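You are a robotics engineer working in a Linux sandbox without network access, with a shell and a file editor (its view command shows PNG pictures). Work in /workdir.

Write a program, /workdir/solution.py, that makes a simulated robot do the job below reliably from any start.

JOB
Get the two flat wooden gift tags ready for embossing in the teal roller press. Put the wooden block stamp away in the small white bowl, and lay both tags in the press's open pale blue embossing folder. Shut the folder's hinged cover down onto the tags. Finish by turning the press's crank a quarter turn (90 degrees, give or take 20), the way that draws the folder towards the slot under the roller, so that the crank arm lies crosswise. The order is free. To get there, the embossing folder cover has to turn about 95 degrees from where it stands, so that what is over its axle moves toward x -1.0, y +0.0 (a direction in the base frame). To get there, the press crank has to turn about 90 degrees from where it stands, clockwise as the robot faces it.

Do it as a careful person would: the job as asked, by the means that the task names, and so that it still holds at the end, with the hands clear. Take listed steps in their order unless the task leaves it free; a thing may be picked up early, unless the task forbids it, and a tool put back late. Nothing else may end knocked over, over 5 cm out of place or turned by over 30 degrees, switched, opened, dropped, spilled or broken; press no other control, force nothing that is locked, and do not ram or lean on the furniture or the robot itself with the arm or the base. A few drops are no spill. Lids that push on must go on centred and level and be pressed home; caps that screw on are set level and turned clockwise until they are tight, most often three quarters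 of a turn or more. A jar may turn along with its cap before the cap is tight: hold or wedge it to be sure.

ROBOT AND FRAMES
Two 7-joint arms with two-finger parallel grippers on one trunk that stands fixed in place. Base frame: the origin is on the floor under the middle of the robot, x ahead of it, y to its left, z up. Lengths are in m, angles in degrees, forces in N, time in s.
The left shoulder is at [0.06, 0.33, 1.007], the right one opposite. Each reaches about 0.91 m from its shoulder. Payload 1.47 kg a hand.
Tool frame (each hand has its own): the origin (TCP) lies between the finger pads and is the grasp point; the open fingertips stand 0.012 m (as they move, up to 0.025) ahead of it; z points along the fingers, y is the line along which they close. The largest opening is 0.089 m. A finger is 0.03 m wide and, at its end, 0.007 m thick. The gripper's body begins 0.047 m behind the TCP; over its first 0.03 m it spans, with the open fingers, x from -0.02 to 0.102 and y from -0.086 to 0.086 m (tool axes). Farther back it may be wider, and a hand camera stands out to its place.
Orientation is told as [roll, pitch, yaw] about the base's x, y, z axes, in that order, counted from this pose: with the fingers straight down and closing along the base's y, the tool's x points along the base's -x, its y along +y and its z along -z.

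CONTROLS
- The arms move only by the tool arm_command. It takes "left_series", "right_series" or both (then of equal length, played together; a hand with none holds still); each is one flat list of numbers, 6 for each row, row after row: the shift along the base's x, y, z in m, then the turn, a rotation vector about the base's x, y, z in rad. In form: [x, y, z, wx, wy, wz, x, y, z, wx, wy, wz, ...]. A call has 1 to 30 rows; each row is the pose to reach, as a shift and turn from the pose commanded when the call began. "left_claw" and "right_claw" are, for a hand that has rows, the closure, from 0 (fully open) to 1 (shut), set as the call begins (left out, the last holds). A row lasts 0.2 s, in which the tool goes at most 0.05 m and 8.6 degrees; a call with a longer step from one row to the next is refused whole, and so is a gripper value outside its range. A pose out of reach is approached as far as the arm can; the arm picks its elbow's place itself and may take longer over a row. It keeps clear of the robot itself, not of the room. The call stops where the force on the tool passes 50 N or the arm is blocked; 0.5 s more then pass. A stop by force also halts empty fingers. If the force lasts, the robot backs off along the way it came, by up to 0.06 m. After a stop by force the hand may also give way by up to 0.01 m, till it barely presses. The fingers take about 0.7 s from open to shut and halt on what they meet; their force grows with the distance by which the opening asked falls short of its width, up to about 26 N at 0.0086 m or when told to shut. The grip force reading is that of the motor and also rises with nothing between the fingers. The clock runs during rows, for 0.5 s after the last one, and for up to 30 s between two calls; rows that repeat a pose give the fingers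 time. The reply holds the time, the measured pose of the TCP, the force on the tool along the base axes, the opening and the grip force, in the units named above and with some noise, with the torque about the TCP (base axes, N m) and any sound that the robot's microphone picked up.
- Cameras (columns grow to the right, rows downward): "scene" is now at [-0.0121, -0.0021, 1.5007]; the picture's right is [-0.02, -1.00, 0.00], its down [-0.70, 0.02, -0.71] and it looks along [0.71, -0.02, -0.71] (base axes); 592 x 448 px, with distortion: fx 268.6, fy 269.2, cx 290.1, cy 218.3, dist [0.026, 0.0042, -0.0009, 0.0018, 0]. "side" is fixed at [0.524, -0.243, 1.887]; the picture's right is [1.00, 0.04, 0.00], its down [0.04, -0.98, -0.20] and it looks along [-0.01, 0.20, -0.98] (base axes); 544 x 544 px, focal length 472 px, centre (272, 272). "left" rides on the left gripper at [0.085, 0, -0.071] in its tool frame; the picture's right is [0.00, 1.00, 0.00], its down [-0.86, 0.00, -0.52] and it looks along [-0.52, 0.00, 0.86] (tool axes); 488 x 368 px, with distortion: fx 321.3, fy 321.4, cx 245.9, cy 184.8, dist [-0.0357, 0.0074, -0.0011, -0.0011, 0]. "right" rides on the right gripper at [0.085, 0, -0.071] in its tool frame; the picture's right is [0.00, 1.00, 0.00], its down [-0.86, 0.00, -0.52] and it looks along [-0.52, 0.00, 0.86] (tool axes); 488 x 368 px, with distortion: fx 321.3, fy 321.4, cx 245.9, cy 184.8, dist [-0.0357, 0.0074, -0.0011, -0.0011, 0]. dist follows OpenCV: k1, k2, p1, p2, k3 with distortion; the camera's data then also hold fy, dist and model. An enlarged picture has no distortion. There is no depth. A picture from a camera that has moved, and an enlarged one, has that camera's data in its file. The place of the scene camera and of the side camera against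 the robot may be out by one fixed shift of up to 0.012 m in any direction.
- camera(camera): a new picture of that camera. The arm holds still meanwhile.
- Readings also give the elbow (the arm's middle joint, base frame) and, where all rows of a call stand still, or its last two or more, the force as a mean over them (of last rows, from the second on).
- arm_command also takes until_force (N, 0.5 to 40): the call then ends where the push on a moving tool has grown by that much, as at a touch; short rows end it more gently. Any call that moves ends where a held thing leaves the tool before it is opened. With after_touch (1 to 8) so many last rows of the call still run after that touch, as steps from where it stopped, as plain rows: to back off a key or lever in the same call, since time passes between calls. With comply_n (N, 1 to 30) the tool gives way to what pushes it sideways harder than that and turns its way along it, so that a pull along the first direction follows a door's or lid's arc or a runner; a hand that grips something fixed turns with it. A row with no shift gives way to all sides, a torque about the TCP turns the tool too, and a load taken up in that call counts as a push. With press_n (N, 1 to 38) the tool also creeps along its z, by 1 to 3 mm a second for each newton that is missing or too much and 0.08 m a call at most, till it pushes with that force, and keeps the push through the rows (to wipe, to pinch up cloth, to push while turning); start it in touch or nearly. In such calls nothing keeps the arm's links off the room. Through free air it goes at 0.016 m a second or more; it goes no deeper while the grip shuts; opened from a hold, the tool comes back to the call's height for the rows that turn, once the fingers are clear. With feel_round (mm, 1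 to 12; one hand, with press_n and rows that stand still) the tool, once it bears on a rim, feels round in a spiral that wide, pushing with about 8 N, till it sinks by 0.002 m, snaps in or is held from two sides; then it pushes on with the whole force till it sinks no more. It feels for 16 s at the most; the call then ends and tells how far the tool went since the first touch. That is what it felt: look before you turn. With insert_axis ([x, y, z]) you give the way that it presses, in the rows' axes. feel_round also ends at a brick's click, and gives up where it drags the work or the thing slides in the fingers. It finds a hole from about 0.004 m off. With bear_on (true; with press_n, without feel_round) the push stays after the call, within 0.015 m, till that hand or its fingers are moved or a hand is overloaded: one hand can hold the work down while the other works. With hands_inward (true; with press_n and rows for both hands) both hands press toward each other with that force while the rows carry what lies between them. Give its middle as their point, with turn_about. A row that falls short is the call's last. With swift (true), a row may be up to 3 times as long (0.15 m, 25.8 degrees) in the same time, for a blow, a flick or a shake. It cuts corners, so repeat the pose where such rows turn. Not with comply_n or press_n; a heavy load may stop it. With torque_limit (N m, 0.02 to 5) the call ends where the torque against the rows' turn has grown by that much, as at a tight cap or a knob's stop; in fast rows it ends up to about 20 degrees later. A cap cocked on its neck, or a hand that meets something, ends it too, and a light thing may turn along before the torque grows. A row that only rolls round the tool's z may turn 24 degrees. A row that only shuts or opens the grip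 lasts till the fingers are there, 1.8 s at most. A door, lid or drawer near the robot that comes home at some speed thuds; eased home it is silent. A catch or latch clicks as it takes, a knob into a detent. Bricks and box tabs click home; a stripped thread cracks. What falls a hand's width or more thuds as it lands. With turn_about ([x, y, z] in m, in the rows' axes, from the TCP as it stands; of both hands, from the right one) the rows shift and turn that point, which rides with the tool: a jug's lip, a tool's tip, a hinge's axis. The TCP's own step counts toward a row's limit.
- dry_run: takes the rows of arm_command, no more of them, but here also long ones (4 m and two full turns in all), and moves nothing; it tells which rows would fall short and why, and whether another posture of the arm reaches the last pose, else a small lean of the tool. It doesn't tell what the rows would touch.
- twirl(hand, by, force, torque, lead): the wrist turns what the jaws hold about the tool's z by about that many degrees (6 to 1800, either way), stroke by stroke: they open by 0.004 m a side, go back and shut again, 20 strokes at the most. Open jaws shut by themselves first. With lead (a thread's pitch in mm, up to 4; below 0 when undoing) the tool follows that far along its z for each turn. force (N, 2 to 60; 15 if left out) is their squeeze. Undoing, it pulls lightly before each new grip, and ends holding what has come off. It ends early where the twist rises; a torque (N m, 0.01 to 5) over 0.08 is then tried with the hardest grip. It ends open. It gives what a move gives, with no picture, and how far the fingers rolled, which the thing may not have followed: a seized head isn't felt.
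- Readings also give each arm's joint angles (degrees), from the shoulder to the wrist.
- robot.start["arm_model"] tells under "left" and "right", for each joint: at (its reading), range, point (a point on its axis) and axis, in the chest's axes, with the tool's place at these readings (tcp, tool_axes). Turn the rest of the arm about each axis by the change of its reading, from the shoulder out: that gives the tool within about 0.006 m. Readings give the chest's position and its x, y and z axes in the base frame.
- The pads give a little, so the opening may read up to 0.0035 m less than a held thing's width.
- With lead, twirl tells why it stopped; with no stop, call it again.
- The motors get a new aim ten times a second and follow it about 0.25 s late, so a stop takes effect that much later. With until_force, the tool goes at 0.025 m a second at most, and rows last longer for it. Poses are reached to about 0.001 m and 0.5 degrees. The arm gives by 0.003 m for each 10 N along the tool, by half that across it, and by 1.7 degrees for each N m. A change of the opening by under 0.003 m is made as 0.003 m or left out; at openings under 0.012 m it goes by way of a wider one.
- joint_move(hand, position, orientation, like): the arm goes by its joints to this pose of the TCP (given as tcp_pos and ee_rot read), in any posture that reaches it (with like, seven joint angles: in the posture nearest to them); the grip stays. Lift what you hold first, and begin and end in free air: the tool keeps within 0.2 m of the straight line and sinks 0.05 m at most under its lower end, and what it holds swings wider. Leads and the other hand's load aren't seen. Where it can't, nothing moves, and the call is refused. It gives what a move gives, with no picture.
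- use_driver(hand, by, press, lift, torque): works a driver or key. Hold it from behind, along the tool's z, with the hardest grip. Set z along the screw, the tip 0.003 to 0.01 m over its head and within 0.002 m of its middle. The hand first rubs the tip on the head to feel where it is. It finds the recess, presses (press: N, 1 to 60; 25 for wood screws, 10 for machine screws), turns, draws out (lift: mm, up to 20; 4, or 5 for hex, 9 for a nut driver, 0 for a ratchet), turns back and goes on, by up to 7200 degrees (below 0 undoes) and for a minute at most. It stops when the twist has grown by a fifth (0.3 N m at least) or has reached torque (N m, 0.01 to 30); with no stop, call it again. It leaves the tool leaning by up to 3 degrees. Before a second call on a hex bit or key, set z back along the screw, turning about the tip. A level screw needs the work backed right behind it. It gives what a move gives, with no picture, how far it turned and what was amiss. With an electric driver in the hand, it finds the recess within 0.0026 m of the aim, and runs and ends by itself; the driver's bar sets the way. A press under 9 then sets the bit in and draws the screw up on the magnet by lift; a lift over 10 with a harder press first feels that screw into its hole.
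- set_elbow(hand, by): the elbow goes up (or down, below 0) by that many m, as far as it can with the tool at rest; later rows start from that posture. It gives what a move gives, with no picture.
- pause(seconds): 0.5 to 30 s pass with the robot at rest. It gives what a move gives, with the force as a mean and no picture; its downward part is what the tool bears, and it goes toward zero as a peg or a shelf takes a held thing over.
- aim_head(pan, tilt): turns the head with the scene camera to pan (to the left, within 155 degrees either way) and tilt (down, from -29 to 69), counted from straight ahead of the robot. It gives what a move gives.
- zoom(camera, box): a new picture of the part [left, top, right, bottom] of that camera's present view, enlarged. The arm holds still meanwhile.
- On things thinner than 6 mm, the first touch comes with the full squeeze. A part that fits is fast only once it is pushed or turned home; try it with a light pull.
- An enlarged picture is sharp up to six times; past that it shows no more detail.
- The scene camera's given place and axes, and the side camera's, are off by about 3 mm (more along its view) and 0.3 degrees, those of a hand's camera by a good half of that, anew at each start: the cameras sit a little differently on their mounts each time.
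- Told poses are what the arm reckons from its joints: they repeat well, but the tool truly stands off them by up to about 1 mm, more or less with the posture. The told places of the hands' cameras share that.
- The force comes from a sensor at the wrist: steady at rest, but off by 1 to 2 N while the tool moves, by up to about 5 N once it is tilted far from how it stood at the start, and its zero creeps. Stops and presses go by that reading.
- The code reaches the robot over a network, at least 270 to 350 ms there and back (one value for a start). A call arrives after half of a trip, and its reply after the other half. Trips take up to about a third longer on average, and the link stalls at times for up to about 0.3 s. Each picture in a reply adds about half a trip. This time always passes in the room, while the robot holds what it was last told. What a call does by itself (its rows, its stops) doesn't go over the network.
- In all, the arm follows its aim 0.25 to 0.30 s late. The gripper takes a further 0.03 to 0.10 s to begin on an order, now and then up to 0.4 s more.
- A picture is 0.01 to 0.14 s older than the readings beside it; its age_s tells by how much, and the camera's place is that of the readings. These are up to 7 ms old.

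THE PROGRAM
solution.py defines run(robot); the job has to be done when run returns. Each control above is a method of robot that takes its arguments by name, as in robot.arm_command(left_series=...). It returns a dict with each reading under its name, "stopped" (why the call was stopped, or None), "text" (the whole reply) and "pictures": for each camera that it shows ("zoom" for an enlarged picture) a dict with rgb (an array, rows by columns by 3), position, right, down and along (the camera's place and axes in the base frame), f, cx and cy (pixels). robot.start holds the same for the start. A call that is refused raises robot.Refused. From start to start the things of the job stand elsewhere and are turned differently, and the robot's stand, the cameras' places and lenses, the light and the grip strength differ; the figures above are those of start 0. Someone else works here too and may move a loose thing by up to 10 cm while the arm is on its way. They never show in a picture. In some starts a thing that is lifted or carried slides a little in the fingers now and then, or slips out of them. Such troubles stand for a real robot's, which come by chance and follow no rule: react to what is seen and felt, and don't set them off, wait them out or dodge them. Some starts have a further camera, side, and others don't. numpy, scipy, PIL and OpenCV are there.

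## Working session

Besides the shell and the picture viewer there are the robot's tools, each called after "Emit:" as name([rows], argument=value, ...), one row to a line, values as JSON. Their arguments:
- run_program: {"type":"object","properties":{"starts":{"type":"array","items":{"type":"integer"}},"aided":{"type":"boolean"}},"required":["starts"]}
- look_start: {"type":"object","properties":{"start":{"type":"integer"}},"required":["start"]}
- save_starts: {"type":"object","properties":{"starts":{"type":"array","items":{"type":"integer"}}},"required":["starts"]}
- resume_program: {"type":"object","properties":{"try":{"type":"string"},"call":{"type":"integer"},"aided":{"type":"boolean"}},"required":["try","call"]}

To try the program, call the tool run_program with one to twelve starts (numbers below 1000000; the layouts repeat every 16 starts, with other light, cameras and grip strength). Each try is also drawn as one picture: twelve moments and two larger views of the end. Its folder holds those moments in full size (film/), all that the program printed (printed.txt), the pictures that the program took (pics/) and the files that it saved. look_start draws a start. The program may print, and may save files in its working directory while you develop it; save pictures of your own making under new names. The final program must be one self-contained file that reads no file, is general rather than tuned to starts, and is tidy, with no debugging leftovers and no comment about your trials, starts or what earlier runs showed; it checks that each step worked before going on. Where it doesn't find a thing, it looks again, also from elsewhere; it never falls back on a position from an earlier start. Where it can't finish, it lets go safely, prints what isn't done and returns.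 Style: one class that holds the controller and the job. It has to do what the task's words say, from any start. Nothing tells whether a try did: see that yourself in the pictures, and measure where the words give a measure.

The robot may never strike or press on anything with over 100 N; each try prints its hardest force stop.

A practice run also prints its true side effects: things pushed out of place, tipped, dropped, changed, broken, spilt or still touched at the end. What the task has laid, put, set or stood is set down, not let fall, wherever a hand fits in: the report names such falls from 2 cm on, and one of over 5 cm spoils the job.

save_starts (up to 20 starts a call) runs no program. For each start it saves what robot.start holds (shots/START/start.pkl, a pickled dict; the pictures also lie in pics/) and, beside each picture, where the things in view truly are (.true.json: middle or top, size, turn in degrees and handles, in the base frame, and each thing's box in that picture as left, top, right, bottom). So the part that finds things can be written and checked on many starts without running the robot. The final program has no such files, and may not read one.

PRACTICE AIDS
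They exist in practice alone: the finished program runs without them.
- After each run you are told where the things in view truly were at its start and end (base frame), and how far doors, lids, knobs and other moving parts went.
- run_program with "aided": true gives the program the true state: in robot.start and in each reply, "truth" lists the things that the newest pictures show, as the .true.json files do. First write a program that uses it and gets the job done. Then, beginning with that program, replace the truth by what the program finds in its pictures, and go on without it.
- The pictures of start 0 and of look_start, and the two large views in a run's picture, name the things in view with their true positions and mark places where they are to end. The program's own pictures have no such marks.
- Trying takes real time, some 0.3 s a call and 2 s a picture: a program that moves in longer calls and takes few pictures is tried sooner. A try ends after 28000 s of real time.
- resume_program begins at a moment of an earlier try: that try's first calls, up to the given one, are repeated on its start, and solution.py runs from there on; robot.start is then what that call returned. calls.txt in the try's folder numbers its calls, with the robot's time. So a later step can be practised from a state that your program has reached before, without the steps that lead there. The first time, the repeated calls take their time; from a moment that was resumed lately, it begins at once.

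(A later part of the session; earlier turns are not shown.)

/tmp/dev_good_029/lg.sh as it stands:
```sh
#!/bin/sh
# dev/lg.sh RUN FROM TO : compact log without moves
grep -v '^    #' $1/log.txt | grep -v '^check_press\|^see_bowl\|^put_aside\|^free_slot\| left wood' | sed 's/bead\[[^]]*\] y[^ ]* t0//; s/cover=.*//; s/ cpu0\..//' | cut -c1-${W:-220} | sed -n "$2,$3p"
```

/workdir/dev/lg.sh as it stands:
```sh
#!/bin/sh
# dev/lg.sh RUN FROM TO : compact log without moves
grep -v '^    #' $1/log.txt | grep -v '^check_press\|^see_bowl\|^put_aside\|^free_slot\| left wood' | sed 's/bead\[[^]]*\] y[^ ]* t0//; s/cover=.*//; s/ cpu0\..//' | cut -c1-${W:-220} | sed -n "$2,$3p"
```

```bash
cd /workdir && cat dev/p4_job.py
```

```text
    # ---------------------------------------------------------------- finding things

    def find_press(self):
        """Spots the press from afar, then measures it from two close views."""
        pictures = self.robot.start["pictures"]
        views = [self.make_view(camera, picture) for camera, picture in pictures.items()]
        for pan in (0, -40, 40, 0):
            guesses = [guess for view in views for guess in self.spot_press(view)]
            for self.press, quality in sorted(guesses, key=lambda guess: -guess[1])[:3]:
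                if quality > 0.4 and self.measure_press():
                    return
            self.call("aim_head", pan=pan, tilt=45)
            views = [self.look(camera) for camera in ("scene", "left", "right")]
        raise RuntimeError("the press is not to be seen")

    def watch(self, pose):
        """The left hand's view from a pose that is told in the press's frame."""
        self.travel("left", self.within_reach("left", self.press_pose(pose)))
        return self.look("left")

    def measure_press(self):
        self.rest("right")
        views = []
        for pose in self.WATCH_POSES:
            views.append(self.watch(pose))
            self.press, quality = self.fit_press(views, self.press, free_height=len(views) > 1)
        self.watch_bias = self.fit_press(views[1:], self.press)[0] - self.press
        return quality > 0.55

    def check_press(self):
        """Follows the press if it has been moved."""
        view = self.look("left")
        seen, quality = self.fit_press([view], self.press + self.watch_bias)
        shift = seen - self.watch_bias - self.press
        if quality < 0.4 or np.linalg.norm(shift[:2]) > 0.008 or abs(shift[3]) > 3:
            self.press = max([(seen, quality), *self.spot_press(view)], key=lambda g: g[1])[0]
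            if not self.measure_press():
                raise RuntimeError("the press has gone out of sight")

    def look_at(self, place):
        """The right hand's view of a place that is told in the press's frame."""
        distance = 0.27 if place[2] else 0.34
        self.travel("right", self.view_pose("right", self.from_press(place), distance))
        self.set_fingers("right", self.WIDE)
        return self.look("right")

    def survey(self):
        """Looks at place after place until the bowl, the stamp and both tags are plainly seen."""
        sightings, bowl_score = [], 0.0
        for place in self.SEARCH_PLACES:
            view = self.look_at(place)
            bowl, score = self.see_bowl(view)
            if score > max(bowl_score, 0.58):
                self.bowl, bowl_score = bowl, score
            sightings += [*self.sight_resting(view), *self.sight_leaning(view)]
            self.things = self.sift(sightings)
            if bowl_score > 0.65 and sum(thing.quality > 0.87 for thing in self.things) == 3:
                return

    def find_again(self, thing):
        """Updates a thing from the hand's present view; gives how far it was off, or None."""
        view, known = self.look("right"), (thing.kind, thing.size, thing.at, thing.yaw)
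        if thing.downhill is None:
            seen = self.fit_resting(view, *known, thing.floor)
        else:
            seen = self.fit_leaning(view, *known, thing.downhill)
        if seen.quality < 0.9:
            others = [other.at for other in self.things if other is not thing]
            rivals = [new for new in self.sift([seen, *self.sight_resting(view)])
                      if new.kind == thing.kind and new.quality > 0.78
                      and all(np.linalg.norm(new.at - at) > 0.03 for at in others)]
            unmoved = np.linalg.norm(seen.at - thing.at) < 0.007 and seen.score > 0.22
            if rivals:
                seen = rivals[0]
            elif not (unmoved and thing.quality > 0.8):
                return None
        turned = np.radians(abs((seen.yaw - thing.yaw + 90) % 180 - 90))
        shift = np.linalg.norm(seen.at - thing.at)
        miss = shift + 0.03 * turned if seen.downhill is None else shift / 2
        vars(thing).update(vars(seen), quality=max(seen.quality, thing.quality))
        return miss

    # ---------------------------------------------------------------- picking up

    def tip_pose(self, place, opening, roll, lean, yaw):
        """The pose that has the fingertips about a place, their lowest corner level with it."""
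        pose = np.r_[place, roll, lean, yaw].astype(float)
        axes = self.axes(pose)
        pose[:3] -= axes[:, 2] * self.tip_ahead(opening)
        return self.raised(pose, np.abs(axes[2, :2]) @ [0.015, opening / 2 + 0.007])

    def grip_options(self, thing):
        """Ways to pinch a thing, plainest first. Only the stamp is tall enough for a roll."""
        is_tag = thing.kind == "tag"
        bearing, now = self.bearing("right", thing.at), self.pose("right")[5]
        if thing.downhill is None:
            sides = [(thing.yaw + 90 * quarter, thing.size[1 - quarter % 2])
                     for quarter in range(0, 4, 1 + is_tag)]
        else:
            sides = [] if is_tag else [(heading, 0.058) for heading in range(0, 360, 30)]
        options = []
        for (heading, width), roll, lean, slide, (gap, margin) in product(
                sides,
                (0,) if is_tag else (0, -9, 9, -16, 16, -22, 22, -28, 28),
                range(-12, 13, 4) if is_tag else range(-30, 31, 5),
                (0, -0.012, 0.012, -0.022, 0.022) if is_tag else (0, -0.008, 0.008),
                ((0.016, 0.006), (0.012, 0.004), (0.008, 0.002))):
            yaw = (heading - bearing + 22) % 360 + bearing - 382
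            cost = (abs(roll) * 0.2 + abs(lean) * (0.25 if is_tag else 0.08) + abs(slide) * 90
                    - margin * 500 + width * 100 + (abs(yaw - now) + abs(yaw + 30)) / 150)
            on_chamfer = slide * np.cos(np.radians(heading - thing.yaw)) > 0.013
            bites = abs(roll) * width < 0.9 and (roll == 0 or gap > 0.01) and not on_chamfer
            if bites and yaw > max(bearing - 320, -285):
                options.append((cost, (roll, lean, yaw), slide, width, width + gap, margin))
        return [option[1:] for option in sorted(options)]

    def plan_grip(self, thing):
        """The plainest grip that is in reach and clear of everything else, or None."""
        top = thing.at[2] + thing.size[2] / 2
        for angles, slide, width, opening, margin in self.grip_options(thing):
            level = max(top - 0.015 - 0.0005 * abs(angles[0]), thing.floor + 0.002)
            place = np.r_[thing.at[:2], thing.floor if thing.kind == "tag" else level]
            pose = self.tip_pose(place + self.turn(yaw=angles[2])[:, 0] * slide, opening, *angles)
            if (max(self.stretch("right", self.raised(pose, h)) for h in (0, 0.03)) < self.REACH
                    and self.headroom(pose, self.hand_points(opening), margin, thing) > -0.0005):
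                return SimpleNamespace(pose=pose, opening=opening, width=width)
        return None

    def strokes(self, tag):
        """From where to where the fingertips could go to get a tag into the open.

        A flat tag is drawn along by its face. One that leans is pushed sideways, so that it
        slides down.
        """
        if tag.downhill is None:
            top = tag.at + [0, 0, tag.size[2] / 2]
            for length, yaw in product((0.03, 0.05, 0.08, 0.12), range(0, 360, 30)):
                way = self.turn(yaw=yaw)[:, 0]
                if self.slide_helps(tag, length * way):
                    for lead in (0, 0.018):
                        yield top + lead * way, top + (lead + 1.1 * length) * way
        else:
            across = np.cross(tag.downhill, [0, 0, 1])
            ways = sorted((across, -across), key=lambda way: way[0] * self.to_press(tag.at)[0])
            for out, way in product((0, 0.006, 0.012, 0.018), ways):
                end = np.r_[tag.at[:2], tag.floor + 0.006] + out * tag.downhill
                yield end - (((self.corners(tag) - tag.at) @ way).max() + 0.045) * way, end

    def plan_drag(self, tag):
        """First and last pose of the plainest stroke that the shut hand has room for, or None."""
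        bearing, shape = self.bearing("right", tag.at), self.hand_points(0)
        stances = sorted(product(bearing - np.arange(30, 300, 15), range(-30, 31, 5)),
                         key=lambda stance: abs(stance[1]) + abs(stance[0] - bearing) / 50)
        for stroke, (yaw, lean) in ((s, stance) for s in self.strokes(tag) for stance in stances):
            corner = self.turn(yaw=yaw)[:, 0] * 0.014 * np.sign(lean) * (tag.downhill is None)
            poses = [self.tip_pose(place - corner, 0, 0, lean, yaw)
                     for place in np.linspace(*stroke, 5)]
            if all(self.stretch("right", self.raised(pose, 0.02)) < self.REACH
                   and self.headroom(pose, shape, 0.003, tag) > -0.001 for pose in poses):
                return poses[0], poses[-1]
        return None

    def slide_helps(self, tag, shift):
        """Whether a shift is free, stays on the support and ends in place or at a roomy grip."""
        home = tag.at
        try:
            for share in (0.3, 0.65, 1.0):
                tag.at = home + share * shift
                if (self.terrain(self.corners(tag), 0, tag).max() > tag.floor + 0.002
                        or self.support(tag.at + 0.5 * shift) < tag.floor - 0.01
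                        or self.to_press(tag.at)[0] < min(-0.1, self.to_press(home)[0])):
                    return False
            if self.in_folder(tag):
                return True
            grip = self.plan_grip(tag)
            return grip is not None and grip.opening > grip.width + 0.015
        finally:
            tag.at = home

    def drag(self, tag):
        """Slides a tag out of a tight spot, or off what it leans on, with the shut fingers."""
        for _ in range(3):
            stroke = self.plan_drag(tag)
            if stroke is None:
                return
            start, end = stroke
            self.travel("right", self.within_reach("right", self.raised(start, 0.08)))
            miss = 0 if tag.downhill is not None else self.find_again(tag)
            if miss is None:
                return
            if miss < 0.008:
                break
        else:
            return
        self.set_fingers("right", 0)
        if tag.downhill is None:
            self.travel("right", self.raised(start, 0.02))
            self.move("right", self.raised(start, -0.025), step=0.003, until_force=3)
            end[2] = self.pose("right")[2]
            self.move("right", end, step=0.006, press_n=4)
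        elif self.move("right", start, step=0.005, until_force=3):
            self.move("right", end, step=0.004, until_force=6)
        self.move("right", self.raised(self.pose("right"), 0.025), step=0.01)

    def approach(self, thing):
        """Closes in on a thing, looking at every stage; gives the grip, or None."""
        near, arrived = False, False
        for _ in range(7):
            grip = self.plan_grip(thing)
            if grip is None:
                break
            off = np.abs(self.pose("right") - grip.pose)
            if (not near or off[:2].max() > 0.012 or off[3:].max() > 8
                    or abs(grip.opening - self.opening("right")) > 0.002):
                self.travel("right", self.within_reach("right", self.raised(grip.pose, 0.08)))
                self.set_fingers("right", grip.opening)
            if arrived:
                return grip
            low = self.raised(grip.pose, 0.012 + thing.size[2])
            if near and not self.move("right", low, step=0.005, until_force=6):
                break
            miss = self.find_again(thing)
            if miss is None:
                break
            arrived, near = near and miss < 0.004, miss < 0.015
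        return None

    def pick_up(self, thing):
        grip = self.approach(thing)
        if grip is None:
            if thing.kind == "tag" and self.plan_grip(thing) is None:
                self.drag(thing)
            return False
        self.move("right", self.raised(grip.pose, 0.008 if thing.kind == "tag" else 0.018))
        if thing.kind == "tag":
            self.move("right", self.raised(grip.pose, -0.007), step=0.002, until_force=3)
            growth = self.tip_ahead(grip.width) - self.tip_ahead(self.opening("right"))
            self.move("right", self.raised(self.pose("right"), growth - 0.0003))
        else:
            self.move("right", grip.pose, step=0.005, until_force=4)
        self.set_fingers("right", 0)
        pose = self.pose("right")
        if self.opening("right") < (grip.width - 0.004 if thing.kind == "tag" else 0.015):
            self.let_go(grip.opening)
            return False
        if thing.kind == "tag":
            felt = pose[2] - self.tip_pose([0, 0, thing.floor], grip.width, 0, pose[4], 0)[2]
            self.press[2] += felt
            thing.at[2] += felt
            thing.floor += felt
        shape = (self.corners(thing) - pose[:3]) @ self.axes(pose)
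        shape[:, 1] -= (shape[:, 1].min() + shape[:, 1].max()) / 2
        self.things = [other for other in self.things if other is not thing]
        self.held = SimpleNamespace(
            kind=thing.kind, shape=shape, width=self.opening("right"), lean=pose[4],
            sole=thing.at[2] - thing.size[2] / 2 - thing.floor)
        return True

    def holding(self):
        return self.held is not None and self.opening("right") > 0.008

    def let_go(self, opening):
        self.set_fingers("right", opening)
        self.held = None
        self.move("right", self.raised(self.pose("right"), 0.03), step=0.01)

    # ---------------------------------------------------------------- carrying

    def skim(self, waypoints):
        """Poses along waypoints, each raised just enough for hand and load to pass.

        The stamp can sag in the fingers, so it gets more room, and it stays above the bowl's rim.
        """
        shape = np.vstack([self.hand_points(self.held.width),
                           self.held.shape + [0, 0, self.held.sole]])
        poses = np.array([waypoints[0], *self.between(waypoints, 0.02, 7.4)])
        heights = [pose[2] - self.headroom(pose, shape, min(0.001 + 0.003 * index, 0.007))
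                   for index, pose in enumerate(poses)]
        poses[:, 2] = maximum_filter1d(heights, 3) + 0.012
        if self.held.kind == "stamp":
            over_rim = self.load_pose([0, 0, self.press[2] + self.BOWL_HEIGHT], *poses[0, 3:])[2]
            poses[:, 2] = np.maximum(poses[:, 2] + 0.006, over_rim + 0.018)
        return poses

    def carry(self, goal):
        """Takes the load low over the table to above a pose, round the other things."""
        start = self.pose("right")
        ways = []
        for x, y in product((-0.1, -0.05, 0, 0.05), np.arange(-0.56, -0.26, 0.04)):
            place = self.from_press([x, y, 0])
            yaw = min(goal[5], self.bearing("right", place) - 22)
            via = np.r_[place[:2], start[2], 0, start[4], yaw]
            poses = self.skim([start, via, goal])
            steps = np.linalg.norm(np.diff(poses[:, :2], axis=0), axis=1)
            cost = steps.sum() + 0.01 * len(poses) + 3 * np.abs(np.diff(poses[:, 2])).sum()
            cost += 20 * max(0, max(self.stretch("right", p) for p in poses) - self.REACH)
            for thing in self.things:
                apart = np.linalg.norm(poses[1:, :2] - thing.at[:2], axis=1)
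                cost += 80 * steps @ np.clip(0.09 - apart, 0, None)
            ways.append((cost, poses))
        poses = min(ways, key=lambda way: way[0])[1]
        return (self.move("right", poses[0], step=0.006) and self.holding()
                and self.move("right", *poses[1:]) and self.holding())

    def check_load(self, view):
        """Measures how the load sits between the fingers now."""
        pose, shape = self.pose("right"), self.held.shape
        tip = np.array([0, 0, self.tip_ahead(self.held.width)])

        def slid(values):
            return (shape - tip) @ self.turn(pitch=values[2]).T + tip + [values[0], 0, values[1]]

        def placed(values):
            return slid(values) @ self.axes(pose).T + pose[:3]

        def match(values):
            return self.contrast(view, placed(values))

        fits = [self.climb(match, [0, sag, 0], [0.004, 0.003, 4]) for sag in (0, 0.01)]
        values, score = max(fits, key=lambda fit: fit[1])
        if score > match([0, 0, 0]) + 0.06 and self.match_quality(view, placed(values)) > 0.65:
            self.held.shape = slid(values)

    def load_pose(self, place, roll, pitch, yaw):
        """The pose that sets the load down with its middle over a place."""
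        points = self.held.shape @ self.axes([0, 0, 0, roll, pitch, yaw]).T
        foot = np.r_[(points.min(0) + points.max(0))[:2] / 2, points[:, 2].min() - self.held.sole]
        return np.r_[place - foot, roll, pitch, yaw]

    def set_down(self, pose, gap):
        """Lowers the load till it bears and opens by gap; False if it bore on something higher."""
        above = np.r_[pose[:2], self.pose("right")[2], pose[3:]]
        self.move("right", above, step=0.02)
        self.move("right", self.raised(pose, -0.008), step=0.003, until_force=2.5)
        if not self.holding():
            return False
        if self.pose("right")[2] > pose[2] + 0.022:
            self.move("right", above, step=0.01)
            return False
        self.let_go(self.opening("right") + gap)
        return True

    def put_aside(self):
        """Sets down whatever is still held on the nearest free patch of table, and opens."""
        if self.holding():
            pose = self.pose("right")
            places = self.box((-0.09, -0.03, 0.03), np.arange(-0.6, -0.3, 0.04), [0])
            places = self.from_press(places)
            crowding = self.terrain(places, 0.06) - self.press[2]
            place = places[np.argmin(crowding * 1000 + np.linalg.norm(places - pose[:3], axis=1))]
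            yaw = min(pose[5], self.bearing("right", place) - 30)
            goal = self.load_pose(place, 0, self.held.lean, yaw)
            if self.carry(goal):
                self.set_down(goal, 0.012)
        if self.holding():
            self.move("right", self.raised(self.pose("right"), -0.15), step=0.004, until_force=2.5)
        if self.held:
            self.let_go(self.held.width + 0.012)

    # ---------------------------------------------------------------- the job

    def stow_stamp(self, stamp):
        """Sets the stamp in the bowl, but not if held askew or end to end: that would wedge."""
        if not self.pick_up(stamp) or self.held.width > 0.04 or stamp.downhill is not None:
            return
        for _ in range(3):
            yaw = min(self.pose("right")[5], self.bearing("right", self.bowl) - 30)
            short = self.turn(yaw=yaw)[:, 0] * 0.03
            if not self.carry(self.load_pose(self.bowl + short, 0, self.held.lean, yaw)):
                return
            view = self.look("right")
            self.check_load(view)
            bowl, score = self.see_bowl(view)
            if score < 0.5:
                return
            moved, self.bowl = np.linalg.norm(bowl - self.bowl), bowl
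            floor = np.r_[bowl[:2], self.press[2] + self.BOWL_FLOOR]
            if moved < 0.02 and self.set_down(self.load_pose(floor, 0, self.held.lean, yaw), 0.012):
                return
            if not self.holding():
                return

    def in_folder(self, tag):
        """Whether a tag lies within the folder, and not so near the hinge as to prop the cover."""
        corners = self.to_press(self.corners(tag))
        return bool((np.abs(corners - self.FOLDER)[:, :2] < self.FOLDER_HALF + 0.002).all()
                    and corners[:, 0].max() < self.HINGE[0] - 0.014)

    def free_slot(self):
        """The middle of a free half of the folder, in the press's frame, or None."""
        spans = [self.to_press(self.corners(thing))[:, 1] - self.FOLDER[1]
                 for thing in self.things if thing.floor > self.press[2] + 0.02]
        for y in (0.022, 0.026, -0.046, -0.049, -0.052):
            if all(span.min() > y + 0.041 or span.max() < y - 0.041 for span in spans):
                return self.FOLDER + [-0.006, y, 0]
        return None

    def plan_laying(self, slot):
        """The most nearly level way to lay the held tag in a slot."""
        shape = self.hand_points(self.held.width + 0.008)
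        options = []
        for roll, pitch in product((0, 3, 6, 9), range(-16, 5, 2)):
            pose = self.load_pose(self.from_press(slot), roll, pitch, self.press[3])
            stretch = max(self.stretch("right", self.raised(pose, h)) for h in (0, 0.03))
            cramped = sum(self.headroom(pose, shape, margin) < -0.004 for margin in (0.002, 0.007))
            options.append((roll + abs(pitch - self.held.lean) + 15 * cramped
                            + 3000 * max(0, stretch - self.REACH), pose))
        return min(options, key=lambda option: option[0])[1]

    def lay_tag(self, tag):
        if not self.pick_up(tag):
            return
        slot = self.free_slot()
        if slot is not None and self.carry(self.plan_laying(slot)):
            self.check_load(self.look("right"))
            self.set_down(self.plan_laying(slot), 0.008)

    def in_place(self, thing):
        return self.in_folder(thing) if thing.kind == "tag" else self.in_bowl(thing.at)

    def misplaced(self):
        """The things to move next. With no slot free, those are what lies on the press."""
        things = [thing for thing in self.things if not self.in_place(thing)]
        if self.free_slot() is None and any(thing.kind == "tag" for thing in things):
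            on_press = [thing for thing in self.things if thing.floor > self.press[2] + 0.02]
            return [thing for thing in on_press if not self.in_place(thing)] or on_press
        return things

    def fill_folder(self):
        """Stows the stamp and lays the tags, one thing at a time, until a survey finds all done."""
        tried = []

        def rank(thing):
            setbacks = sum(np.linalg.norm(thing.at - place) < 0.015 for place in tried)
            return (setbacks // 2, thing.quality < 0.8, thing.kind == "tag",
                    self.plan_grip(thing) is None, -self.to_press(thing.at)[1])

        for _ in range(24):
            self.check_press()
            self.survey()
            pending = self.misplaced()
            if not pending and len(self.things) == 3:
                return
            if pending and self.bowl is not None:
                thing = min(pending, key=rank)
                tried.append(thing.at.copy())
                if thing.kind == "stamp":
                    self.stow_stamp(thing)
                else:
                    self.lay_tag(thing)
                self.put_aside()
        raise RuntimeError("the stamp and the tags could not all be found and placed")

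    def cover_pose(self, angle, back=0.0):
        """The pose that has the cover's free edge loosely between the fingertips."""
        roll = np.interp(angle, [10, 70, 95], [60, 35, 28])
        depth = np.interp(angle, [6, 14], [0.008, 0.014])
        edge = self.HINGE + self.turn(pitch=angle) @ [depth / 2 - self.COVER_LENGTH, -0.04, 0]
        pose = np.r_[edge + self.turn(pitch=min(angle, 62)) @ [-back, 0, 0], roll, 0, -90]
        ahead = depth / 2 * np.cos(np.radians(roll - 90 + angle)) - self.tip_ahead(self.COVER_GAP)
        pose[:3] += self.axes(pose)[:, 2] * ahead
        return self.press_pose(pose)

    def swing_cover(self, goal):
        """Leads the cover to an angle by its edge, lets go and reads where it stands."""
        start = max(self.cover, 7.8)
        back = -0.005 if goal > start else 0.0
        arc = [self.cover_pose(angle, back) for angle in np.linspace(start, goal, 30)]
        self.set_fingers("right", self.COVER_GAP)
        self.travel("right", self.cover_pose(start, 0.06))
        if self.move("right", arc[0], step=0.005, until_force=4) or start < 9:
            self.move("right", *arc[1:], until_force=6)
        away = self.pose("right")
        away[:3] += self.turn(pitch=goal + 3, yaw=self.press[3]) @ [-0.03, 0, 0]
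        self.move("right", away, step=0.005)
        self.rest("right")
        self.read_cover()

    def read_cover(self):
        angle = self.read_angle(self.look("left"), "cover")
        if angle is not None:
            self.cover = self.COVER_OPEN if abs(angle - self.COVER_OPEN) < 5 else angle

    def tag_shows(self):
        """Whether more than a square centimetre of wood lies beside the folder."""
        view, cell = self.look_at(self.SEARCH_PLACES[0]), 0.002
        places, (wood,) = self.plan_view(view, [view.wood], self.press[2] + self.FOLDER[2], cell)
        offset = (self.to_press(places) - self.FOLDER)[..., :2]
        near = ((offset > [-0.12, -0.17]) & (offset < [0.08, 0.115])).all(2)
        outside = (np.abs(offset) > self.FOLDER_HALF + 0.005).any(2)
        return (wood[near & outside] > 0.3).sum() * cell ** 2 > 1e-4

    def shut_cover(self):
        """Shuts the cover after a last look at the tags; reopens it if it gapes or one shows."""
        self.check_press()
        self.read_cover()
        for attempt in range(9):
            if self.cover < 85:
                self.swing_cover(97)
                continue
            seen = self.sift(self.sight_resting(self.look_at(self.SEARCH_PLACES[0])))
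            if sum(thing.kind == "tag" and self.in_folder(thing) for thing in seen) < 2:
                self.fill_folder()
            self.swing_cover(6)
            if self.cover < (9 if attempt < 3 else 13) and not self.tag_shows():
                return
        raise RuntimeError("the cover does not stay shut over both tags")

    def crank_pose(self, angle, back=0.0):
        """The pose that has the crank's handle loosely between the fingers."""
        handle = self.CRANK_AXIS + self.turn(roll=angle) @ [0, 0, self.CRANK_RADIUS]
        pose = np.r_[handle, 0.54 * angle, 0, 0]
        pose[:3] -= self.axes(pose)[:, 2] * (0.005 + back)
        return self.press_pose(pose)

    def turn_crank(self):
        """Leads the handle round until the crank is seen to lie crosswise."""
        self.rest("right")
        self.rest("left")
        for _ in range(4):
            view = self.watch(self.WATCH_POSES[0 if self.crank < 45 else 1])
            angle = self.read_angle(view, "crank")
            if angle is not None and abs(angle - self.crank) > 5:
                self.crank = angle
            if angle is not None and abs(angle - 90) < 12:
                return
            end = 96 if self.crank < 90 else 84
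            self.travel("left", self.crank_pose(self.crank, 0.08))
            self.set_fingers("left", 0.05)
            if self.move("left", self.crank_pose(self.crank), step=0.01, until_force=5):
                self.set_fingers("left", 0.029)
                for self.crank in np.linspace(self.crank, end, 5)[1:]:
                    pose = self.crank_pose(self.crank)
                    if not self.move("left", pose, step=0.004, until_force=25):
                        break
                self.set_fingers("left", 0.045)
            self.move("left", self.crank_pose(self.crank, 0.045), step=0.015)
        raise RuntimeError("the crank does not stand crosswise")

    def stand_down(self):
        """Leaves nothing in the fingers and the hands above the work."""
        try:
            self.put_aside()
            for hand in ("right", "left"):
                pose = self.pose(hand)
                if self.press is not None and pose[2] < self.press[2] + 0.22:
                    self.move(hand, self.within_reach(hand, self.raised(pose, 0.1)), until_force=10)
        except self.robot.Refused as refusal:
            print("The hands stay where they are:", refusal)

    def run(self):
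        steps = [("find the press", self.find_press),
                 ("put the stamp in the bowl and the tags in the folder", self.fill_folder),
                 ("shut the cover", self.shut_cover), ("turn the crank", self.turn_crank)]
        try:
            while steps:
                steps[0][1]()
                steps.pop(0)
            print("Done: stamp in the bowl, tags under the cover, crank crosswise.")
        except (RuntimeError, self.robot.Refused) as trouble:
            print(f"Stopped, as {trouble}. Not done:", "; ".join(name for name, _ in steps))
            self.stand_down()


def run(robot):
    TagEmbosser(robot).run()
```

```bash
cd /workdir && W=200 dev/lg.sh runs/032_start130 140 400 | grep -v "survey\|pic " | tail -40; ls runs/032_start130 | head -30; cat dev/maps.py; cat dev/t_sight.py
```

```text
approach [<stamp [ 0.7509 -0.0384  0.8231] y92 q1.00 h0.019>] -> None
pick_up [<stamp [ 0.7509 -0.0384  0.8231] y92 q1.00 h0.019>] -> False held=None
rest [right] -> None
find_again [<stamp [ 0.7506 -0.0388  0.8231] y92 q1.00 h0.019>] -> 0.0019
rest [right] -> None
find_again [<stamp [ 0.7506 -0.0388  0.8231] y92 q1.00 h0.019>] -> None
approach [<stamp [ 0.7506 -0.0388  0.8231] y92 q1.00 h0.019>] -> None
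pick_up [<stamp [ 0.7506 -0.0388  0.8231] y92 q1.00 h0.019>] -> False held=None
rest [right] -> None
find_again [<stamp [ 0.7502 -0.0384  0.8231] y92 q1.00 h0.019>] -> 0.0019
rest [right] -> None
find_again [<stamp [ 0.7502 -0.0384  0.8231] y92 q1.00 h0.019>] -> None
approach [<stamp [ 0.7502 -0.0384  0.8231] y92 q1.00 h0.019>] -> None
pick_up [<stamp [ 0.7502 -0.0384  0.8231] y92 q1.00 h0.019>] -> False held=None
rest [right] -> None
find_again [<stamp [ 0.7503 -0.0385  0.8231] y92 q1.00 h0.019>] -> 0.0015
rest [right] -> None
find_again [<stamp [ 0.7503 -0.0385  0.8231] y92 q1.00 h0.019>] -> None
approach [<stamp [ 0.7503 -0.0385  0.8231] y92 q1.00 h0.019>] -> None
pick_up [<stamp [ 0.7503 -0.0385  0.8231] y92 q1.00 h0.019>] -> False held=None
rest [right] -> None
find_again [<stamp [ 0.7506 -0.0384  0.8231] y92 q1.00 h0.019>] -> 0.0020
rest [right] -> None
find_again [<stamp [ 0.7506 -0.0384  0.8231] y92 q1.00 h0.019>] -> None
approach [<stamp [ 0.7506 -0.0384  0.8231] y92 q1.00 h0.019>] -> None
pick_up [<stamp [ 0.7506 -0.0384  0.8231] y92 q1.00 h0.019>] -> False held=None
rest [right] -> None
find_again [<stamp [ 0.7509 -0.0385  0.8231] y92 q1.00 h0.019>] -> 0.0016
rest [right] -> None
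find_again [<stamp [ 0.7509 -0.0385  0.8231] y92 q1.00 h0.019>] -> None
approach [<stamp [ 0.7509 -0.0385  0.8231] y92 q1.00 h0.019>] -> None
pick_up [<stamp [ 0.7509 -0.0385  0.8231] y92 q1.00 h0.019>] -> False held=None
rest [right] -> None
find_again [<stamp [ 0.7504 -0.0384  0.8231] y91 q1.00 h0.019>] -> 0.0013
find_again [<stamp [ 0.7493 -0.0386  0.8231] y92 q1.00 h0.019>] -> 0.0021
rest [right] -> None
approach [<stamp [ 0.7493 -0.0386  0.8231] y92 q1.00 h0.019>] -> {'pose': '[0.7443, -0.0388, 0.8403, 0.0, 15.0, -177.6505]', 'opening': '0.0680', 'width': '0.0520'}
pick_up [<stamp [ 0.7493 -0.0386  0.8231] y92 q1.00 h0.019>] -> True held=<held c[0.0003 0.     0.0174] w0.0540>
carry [[0.7368, -0.4569, 0.7938, 0.0, 15.0, -177.5]] -> True
set_down [[0.7368, -0.4569, 0.7938, 0.0, 15.0, -177.5], 0.0120] -> True
calls.txt
film
film.png
log.txt
pics
printed.txt
solution.py
v01.pkl
v02.pkl
v03.pkl
v04.pkl
v05.pkl
v06.pkl
v07.pkl
v08.pkl
v09.pkl
v10.pkl
v100.pkl
v101.pkl
v102.pkl
v103.pkl
v104.pkl
v105.pkl
v106.pkl
v107.pkl
v108.pkl
v109.pkl
v11.pkl
v110.pkl
v111.pkl
import sys,pickle,numpy as np,cv2
src=open('dev/p1_head.py').read()+open('dev/p3_vision.py').read()
exec(src)
rows=[]
for f in sys.argv[1:]:
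    d=pickle.load(open(f,'rb'))
    e=TagEmbosser(); e.colour_cast=dict(d['st']['colour_cast'])
    v=e.make_view(d['camera'],d)
    m=np.stack([np.clip(v.wood,0,1),np.clip(v.teal,0,1),1-v.seen],-1)*255
    rows.append(np.vstack([d['rgb'],m.astype(np.uint8)]))
n=4
while len(rows)%n: rows.append(rows[0]*0)
im=np.vstack([np.hstack(rows[i:i+n]) for i in range(0,len(rows),n)])
cv2.imwrite('pics/v.png',im[...,::-1])
import sys,pickle
exec(open('solution.py').read().split('# ======== dev hooks')[0])
np.set_printoptions(precision=3,suppress=True,linewidth=200)
def load(f):
    d=pickle.load(open(f,'rb')); e=TagEmbosser(SimpleNamespace(start=pickle.load(open('shots/0/start.pkl','rb')))); vars(e).update(d['st']); return e,e.make_view(d['camera'],d),d
if __name__=='__main__':
  for f in sys.argv[1:]:
    e,v,d=load(f)
    print(f,[(t['name'][:4],t['centre'],t['yaw'],t['tilt']) for t in d['truth'] or [] if t['name'][:4] in('wood','plyw')])
    for t in sorted([*e.sight_resting(v),*e.sight_leaning(v)],key=lambda t:-t.quality-t.score)[:6]: print('  ',t.kind,t.at,round(t.yaw),'q%.2f s%.2f'%(t.quality,t.score),t.downhill)
```

```bash
cd /workdir && python3 dev/maps.py runs/032_start130/v06.pkl runs/032_start130/v07.pkl runs/032_start130/v11.pkl runs/032_start130/v12.pkl && python3 dev/t_sight.py runs/032_start130/v07.pkl runs/032_start130/v12.pkl runs/032_start130/v17.pkl
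```

```text
runs/032_start130/v07.pkl []
   tag [ 0.683 -0.154  0.778] 257 q0.73 s0.49 [ 0.212 -0.977  0.   ]
   tag [ 0.516 -0.138  0.762] 89 q0.66 s0.30 None
   tag [ 0.516 -0.139  0.762] 270 q0.61 s0.28 None
   stamp [ 0.535 -0.13   0.777] 90 q0.59 s0.29 None
   tag [ 0.677 -0.183  0.762] 252 q0.58 s0.30 None
   stamp [ 0.683 -0.149  0.777] 166 q0.51 s0.31 None
runs/032_start130/v12.pkl []
runs/032_start130/v17.pkl []
```

View /workdir/pics/v.png

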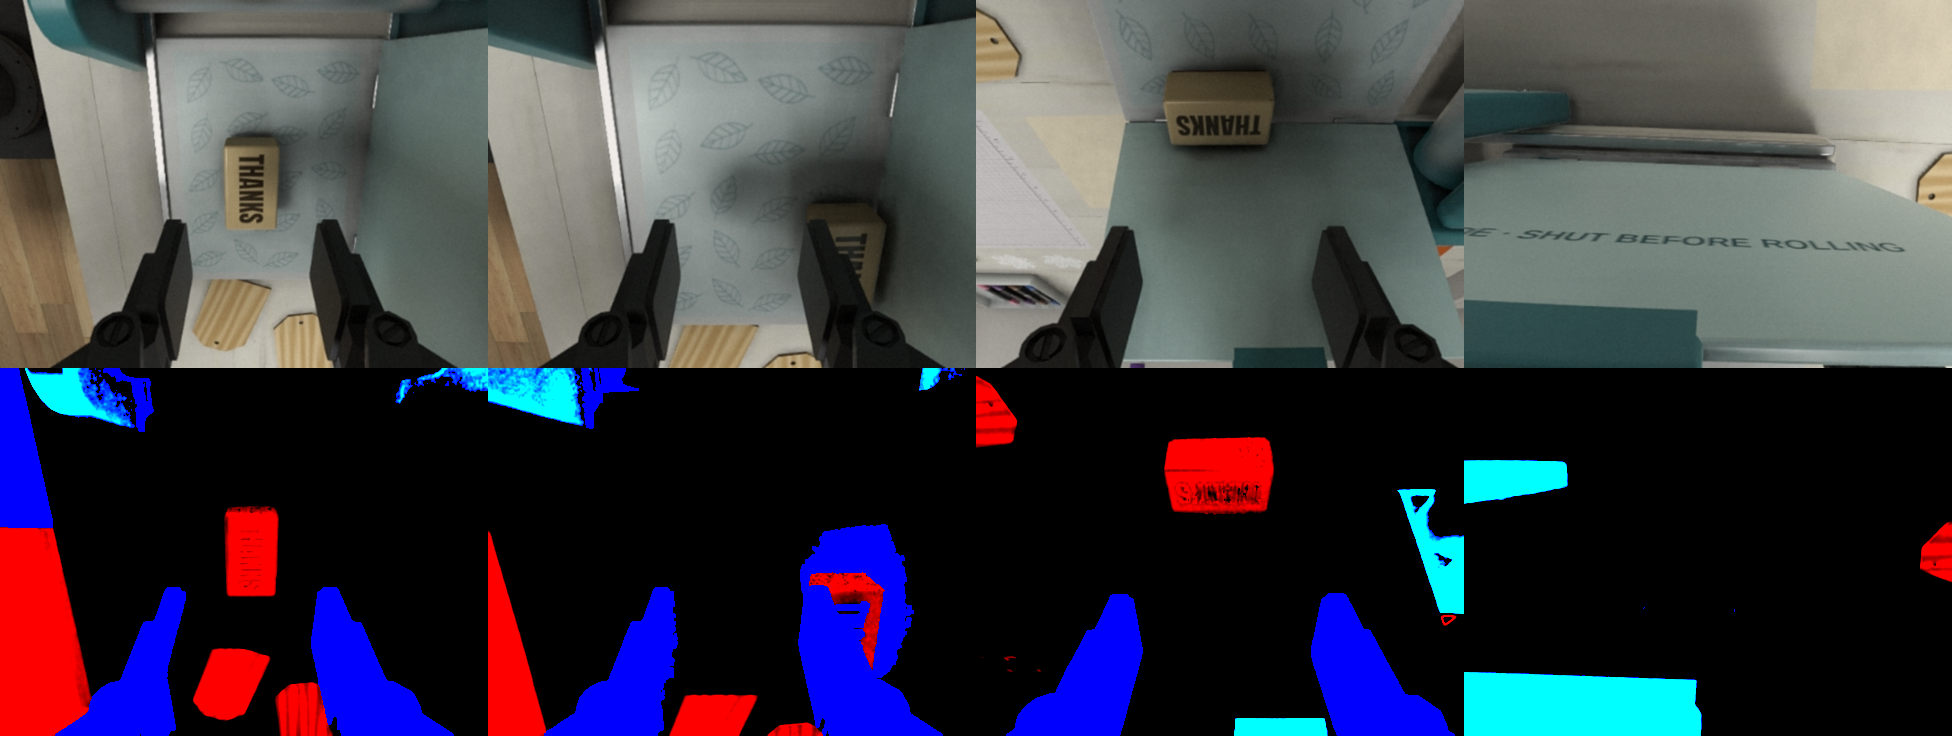

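```bash
cd /workdir && for s in 131 133 138; do echo == $s; W=220 dev/lg.sh runs/032_start$s 1 400 | grep -B4 -A8 "find_again.*None" | cut -c1-260 | head -24; done
```

```text
== 131
find_again [<stamp [0.6976 0.1269 0.8234] y88 q1.00 h0.019>] -> 0.0667
  #18 pic 8 right
find_again [<stamp [0.6989 0.1279 0.8234] y88 q1.00 h0.019>] -> 0.0016
  #20 pic 9 right
find_again [<stamp [0.6989 0.1279 0.8234] y88 q1.00 h0.019>] -> None
approach [<stamp [0.6989 0.1279 0.8234] y88 q1.00 h0.019>] -> None cpu1.3
pick_up [<stamp [0.6989 0.1279 0.8234] y88 q1.00 h0.019>] -> False held=None cpu1.3
  #21 pic 10 left
rest [right] -> None
  #27 pic 11 right
  #29 pic 12 right
survey [] -> None bowl=[0.5521, -0.3631, 0.7934] things=[<tag [ 0.5874 -0.073   0.7619] y295 q1.00 h0.003>, <tag [ 0.6806 -0.0926  0.7619] y-0 q1.00 h0.003>, <stamp [0.694  0.1253 0.8234] y89 q1.00 h0.019>] cpu1.9
  #32 pic 13 right
== 133
survey [] -> None bowl=[0.6205, -0.4479, 0.7947] things=[<stamp [0.6439 0.0356 0.8247] y90 q1.00 h0.019>, <tag [ 0.5741 -0.1841  0.7632] y98 q0.99 h0.003>, <tag [ 0.6633 -0.1255  0.7632] y277 q1.00 h0.003>] cpu2.4
  #13 pic 6 right
find_again [<stamp [0.649  0.038  0.8247] y90 q1.00 h0.019>] -> 0.0057
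  #15 pic 7 right
find_again [<stamp [0.649  0.038  0.8247] y90 q1.00 h0.019>] -> None
approach [<stamp [0.649  0.038  0.8247] y90 q1.00 h0.019>] -> None
pick_up [<stamp [0.649  0.038  0.8247] y90 q1.00 h0.019>] -> False held=None
  #16 pic 8 left
  #19 pic 9 right
  #21 pic 10 right
survey [] -> None bowl=[0.6198, -0.4479, 0.7947] things=[<stamp [0.6512 0.007  0.8247] y90 q1.00 h0.019>, <tag [ 0.574  -0.184   0.7632] y98 q0.99 h0.003>, <tag [ 0.6632 -0.1254  0.7632] y276 q1.00 h0.003>] cpu2.4
  #24 pic 11 right
find_again [<stamp [0.6561 0.0088 0.8247] y90 q1.00 h0.019>] -> 0.0052
== 138
find_again [<stamp [ 0.5982 -0.0134  0.8249] y90 q1.00 h0.019>] -> 0.0026
  #17 pic 8 right
find_again [<stamp [0.6527 0.0156 0.8249] y87 q1.00 h0.019>] -> 0.0632
  #20 pic 9 right
find_again [<stamp [0.6527 0.0156 0.8249] y87 q1.00 h0.019>] -> None
approach [<stamp [0.6527 0.0156 0.8249] y87 q1.00 h0.019>] -> None cpu1.3
pick_up [<stamp [0.6527 0.0156 0.8249] y87 q1.00 h0.019>] -> False held=None cpu1.3
  #21 pic 10 left
  #25 pic 11 right
  #27 pic 12 right
  #29 pic 13 right
survey [] -> None bowl=[0.6427, -0.4975, 0.7949] things=[<tag [ 0.5599 -0.3334  0.7634] y176 q1.00 h0.003>, <stamp [0.6517 0.0127 0.8249] y87 q1.00 h0.019>, <tag [ 0.5255 -0.2282  0.7634] y57 q1.00 h0.003>] cpu2.9
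  #32 pic 14 right
find_again [<stamp [0.6517 0.0127 0.8249] y87 q1.00 h0.019>] -> None
approach [<stamp [0.6517 0.0127 0.8249] y87 q1.00 h0.019>] -> None
pick_up [<stamp [0.6517 0.0127 0.8249] y87 q1.00 h0.019>] -> False held=None
  #33 pic 15 left
  #37 pic 16 right
  #39 pic 17 right
  #41 pic 18 right
survey [] -> None bowl=[0.6425, -0.4968, 0.7949] things=[<tag [ 0.5596 -0.3334  0.7634] y176 q1.00 h0.003>, <stamp [0.6516 0.0124 0.8249] y86 q1.00 h0.019>, <tag [ 0.5254 -0.2282  0.7634] y57 q1.00 h0.003>] cpu2.4
  #44 pic 19 right
```

```bash
cd /workdir && python3 dev/maps.py runs/032_start131/v09.pkl runs/032_start133/v07.pkl runs/032_start138/v09.pkl runs/032_start138/v14.pkl; W=220 dev/lg.sh runs/032_start138 30 70 | cut -c1-200
```

```text
  #41 pic 18 right
survey [] -> None bowl=[0.6425, -0.4968, 0.7949] things=[<tag [ 0.5596 -0.3334  0.7634] y176 q1.00 h0.003>, <stamp [0.6516 0.0124 0.8249] y86 q1.00 h0.019>, <tag [ 0.5254 -0.2282  0.7634] y57 q1.00 h0
  #44 pic 19 right
find_again [<stamp [0.6498 0.0133 0.8249] y86 q1.00 h0.019>] -> 0.0021
  #48 pic 20 right
find_again [<stamp [0.6487 0.0126 0.8249] y86 q1.00 h0.019>] -> 0.0016
approach [<stamp [0.6487 0.0126 0.8249] y86 q1.00 h0.019>] -> {'pose': '[0.6415, 0.0099, 0.8448, 9.0, -20.0, -4.2876]', 'opening': '0.0640', 'width': '0.0520'}
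pick_up [<stamp [0.6487 0.0126 0.8249] y86 q1.00 h0.019>] -> True held=<held c[0.0008 0.     0.0227] w0.0552>
carry [[0.6345, -0.2193, 0.8043, 0.0, -20.2, -19.4352]] -> True
set_down [[0.6345, -0.2193, 0.8043, 0.0, -20.2, -19.4352], 0.0120] -> True
  #58 pic 21 left
  #61 pic 22 right
  #63 pic 23 right
  #65 pic 24 right
survey [] -> None bowl=[0.6419, -0.4969, 0.7949] things=[<tag [ 0.5597 -0.3334  0.7634] y176 q1.00 h0.003>, <stamp [ 0.6443 -0.2245  0.7789] y68 q1.00 h0.019>, <tag [ 0.5252 -0.2282  0.7634] y57 q1.00
  #68 pic 25 right
find_again [<stamp [ 0.6473 -0.2206  0.7789] y68 q1.00 h0.019>] -> 0.0050
  #70 pic 26 right
find_again [<stamp [ 0.6473 -0.2205  0.7789] y68 q1.00 h0.019>] -> 0.0002
approach [<stamp [ 0.6473 -0.2205  0.7789] y68 q1.00 h0.019>] -> {'pose': '[0.6473, -0.2205, 0.7969, 0.0, 0.0, -111.5025]', 'opening': '0.0470', 'width': '0.0310'}
pick_up [<stamp [ 0.6473 -0.2205  0.7789] y68 q1.00 h0.019>] -> True held=<held c[-0.      0.      0.0179] w0.0319>
carry [[0.6311, -0.5249, 0.8298, 0.0, 0.1, -111.2]] -> True
  #76 pic 27 right
check_load [view] -> None held=<held c[-0.0017  0.      0.0197] w0.0319>
set_down [[0.644, -0.4953, 0.8059, 0.0, 0.1, -111.2], 0.0120] -> True
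  #81 pic 28 left
  #84 pic 29 right
  #86 pic 30 right
  #88 pic 31 right
survey [] -> None bowl=[0.6423, -0.4972, 0.7949] things=[<tag [ 0.5597 -0.3339  0.7634] y176 q1.00 h0.003>, <tag [ 0.5255 -0.2286  0.7634] y57 q1.00 h0.003>, <stamp [ 0.6415 -0.4974  0.7829] y69 q1.00
  #91 pic 32 right
find_again [<tag [ 0.5258 -0.2278  0.7634] y57 q1.00 h0.003>] -> 0.0009
  #93 pic 33 right
find_again [<tag [ 0.5256 -0.2276  0.7634] y57 q1.00 h0.003>] -> 0.0004
approach [<tag [ 0.5256 -0.2276  0.7634] y57 q1.00 h0.003>] -> {'pose': '[0.5256, -0.2276, 0.7803, 0.0, 0.0, -122.6847]', 'opening': '0.0720', 'width': '0.0560'}
pick_up [<tag [ 0.5256 -0.2276  0.7614] y57 q1.00 h0.003>] -> True held=<held c[-0.0002  0.      0.0207] w0.0561>
plan_laying [[-0.008, -0.093, 0.046]] -> [0.6021, 0.0051, 0.8282, 0.0, 0.0, 0.2271]
carry [[0.6021, 0.0051, 0.8282, 0.0, 0.0, 0.2271]] -> True
  #101 pic 34 right
check_load [view] -> None held=<held c[-0.0028  0.      0.0203] w0.0561>
plan_laying [[-0.008, -0.093, 0.046]] -> [0.5996, 0.0051, 0.8281, 0.0, 0.0, 0.2271]
```

View /workdir/pics/v.png

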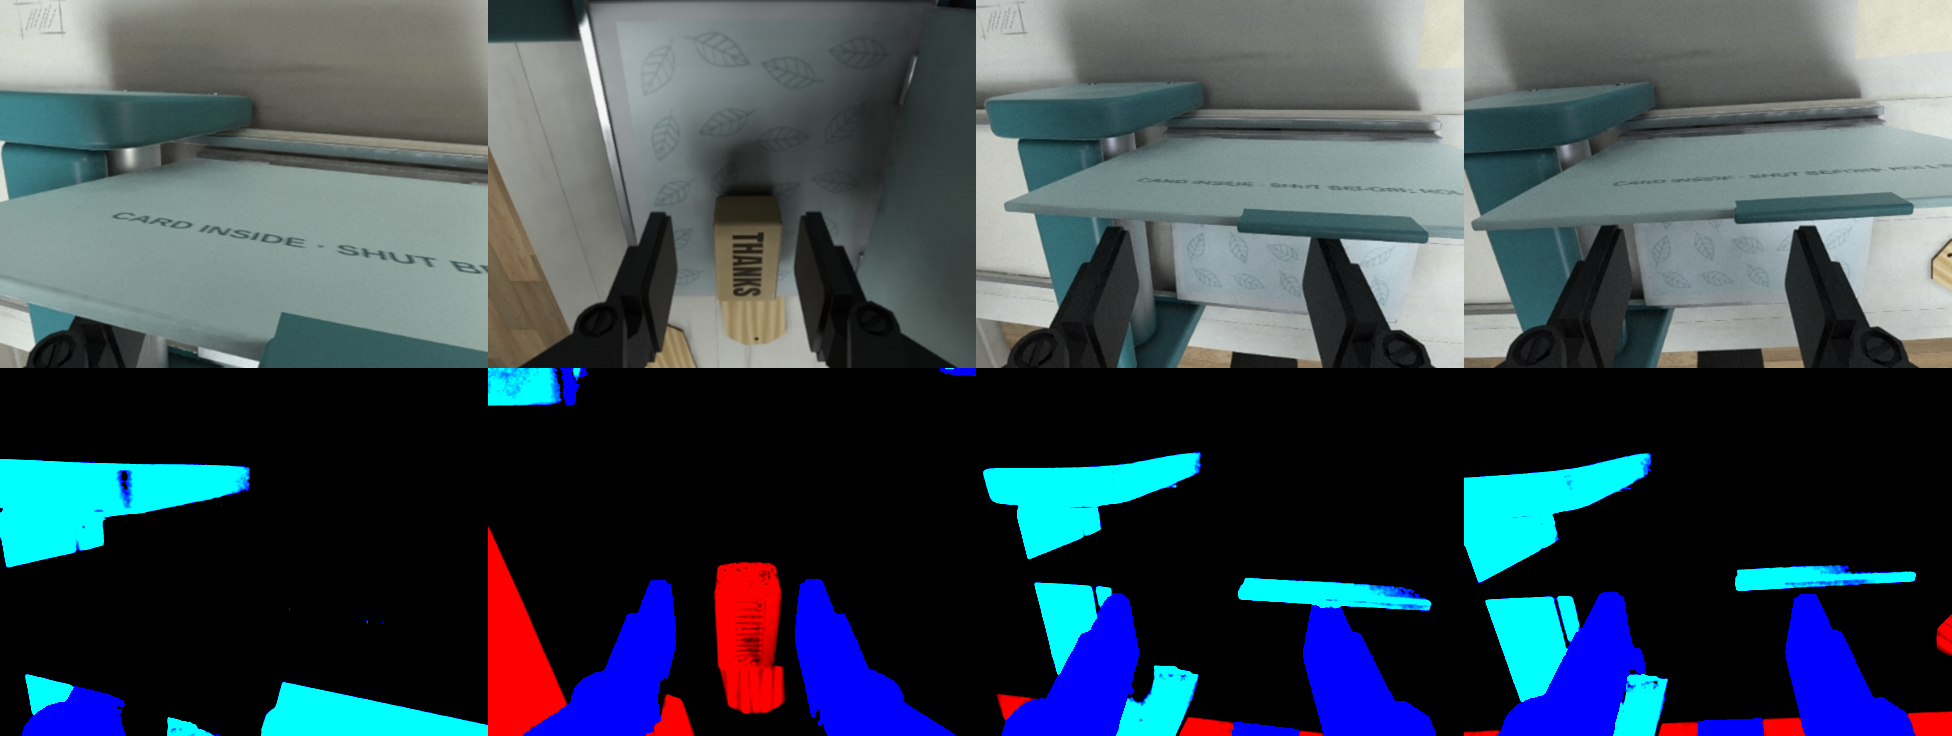

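```bash
cd /workdir && cat runs/032_start130/printed.txt | tail -20; tail -22 runs/032_start130/calls.txt | cut -c1-220; ls pics | head -50
```

```text
Stopped, as the stamp and the tags could not all be found and placed. Not done: put the stamp in the bowl and the tags in the folder; shut the cover; turn the crank
clock 992.1 pics 122 calls 430
409 939.0 s arm_command
410 939.3 s camera
411 943.8 s arm_command
412 945.5 s arm_command
413 945.8 s camera
414 948.9 s arm_command
415 949.2 s camera
416 953.3 s arm_command
417 955.4 s arm_command
418 957.4 s joint_move
419 963.4 s arm_command
420 964.7 s arm_command
421 966.3 s arm_command
422 968.0 s arm_command
423 971.0 s arm_command
424 976.2 s arm_command
425 977.9 s arm_command
426 979.0 s arm_command
427 983.7 s arm_command
428 985.4 s arm_command
429 987.1 s arm_command
430 992.1 s arm_command
all_left.png
all_right.png
all_scene.png
v.png
```

```bash
cd /workdir && ls runs/032_start130/film; cat dev/t_drag.py; python3 - <<'E'
import cv2,glob
fs=sorted(glob.glob('runs/032_start130/film/*'))
ims=[cv2.imread(f) for f in fs]
print([i.shape for i in ims])
E
```

```text
00_0s.png
01_39s.png
02_79s.png
03_116s.png
04_169s.png
05_239s.png
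06_300s.png
07_423s.png
08_583s.png
09_725s.png
10_849s.png
11_992s.png
import sys,time
sys.argv=sys.argv[:1]
exec(open('dev/t_sight.py').read().split("if __name__")[0])
from multiprocessing import Pool
def cell(a):
    P,yb,x,y=a
    e,v,d=E
    e.press=np.array([*P,.76,0]); e.bowl=None
    mk=lambda x,y:SimpleNamespace(kind='tag',size=e.TAG,at=e.from_press(e.FOLDER+[x,y,.0015]),yaw=0.,floor=.806,downhill=None,quality=1,score=1)
    A=mk(x,y); e.things=[A]+([mk(-.006,yb)] if yb else [])
    if yb and abs(y-yb)<.057: return ' '
    if e.in_folder(A): return '.'
    if e.plan_grip(A): return 'g'
    return 'd' if e.plan_drag(A) else 'X'
E=load('runs/019_start104/v14.pkl')
E[0].state['right_tcp_pos'],E[0].state['right_ee_rot']=E[2]['pose'][:3],E[2]['pose'][3:]
xs=[.019,.012,0,-.015,-.03,-.045]; ys=np.arange(-.08,.1,.0125)
cases=[(P,yb) for P in((.61,.15),(.66,.2),(.71,.15)) for yb in(None,-.049,.022)]
t=time.time()
with Pool() as p: R=np.array(p.map(cell,[(P,yb,x,y) for P,yb in cases for x in xs for y in ys],1)).reshape(len(cases),len(xs),len(ys))
print(cases)
for i,x in enumerate(xs): print('%6.3f'%x,'|'.join(''.join(r[i]) for r in R))
print(time.time()-t)
[(400, 640, 3), (400, 640, 3), (400, 640, 3), (400, 640, 3), (400, 640, 3), (400, 640, 3), (400, 640, 3), (400, 640, 3), (400, 640, 3), (400, 640, 3), (400, 640, 3), (400, 640, 3)]
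```

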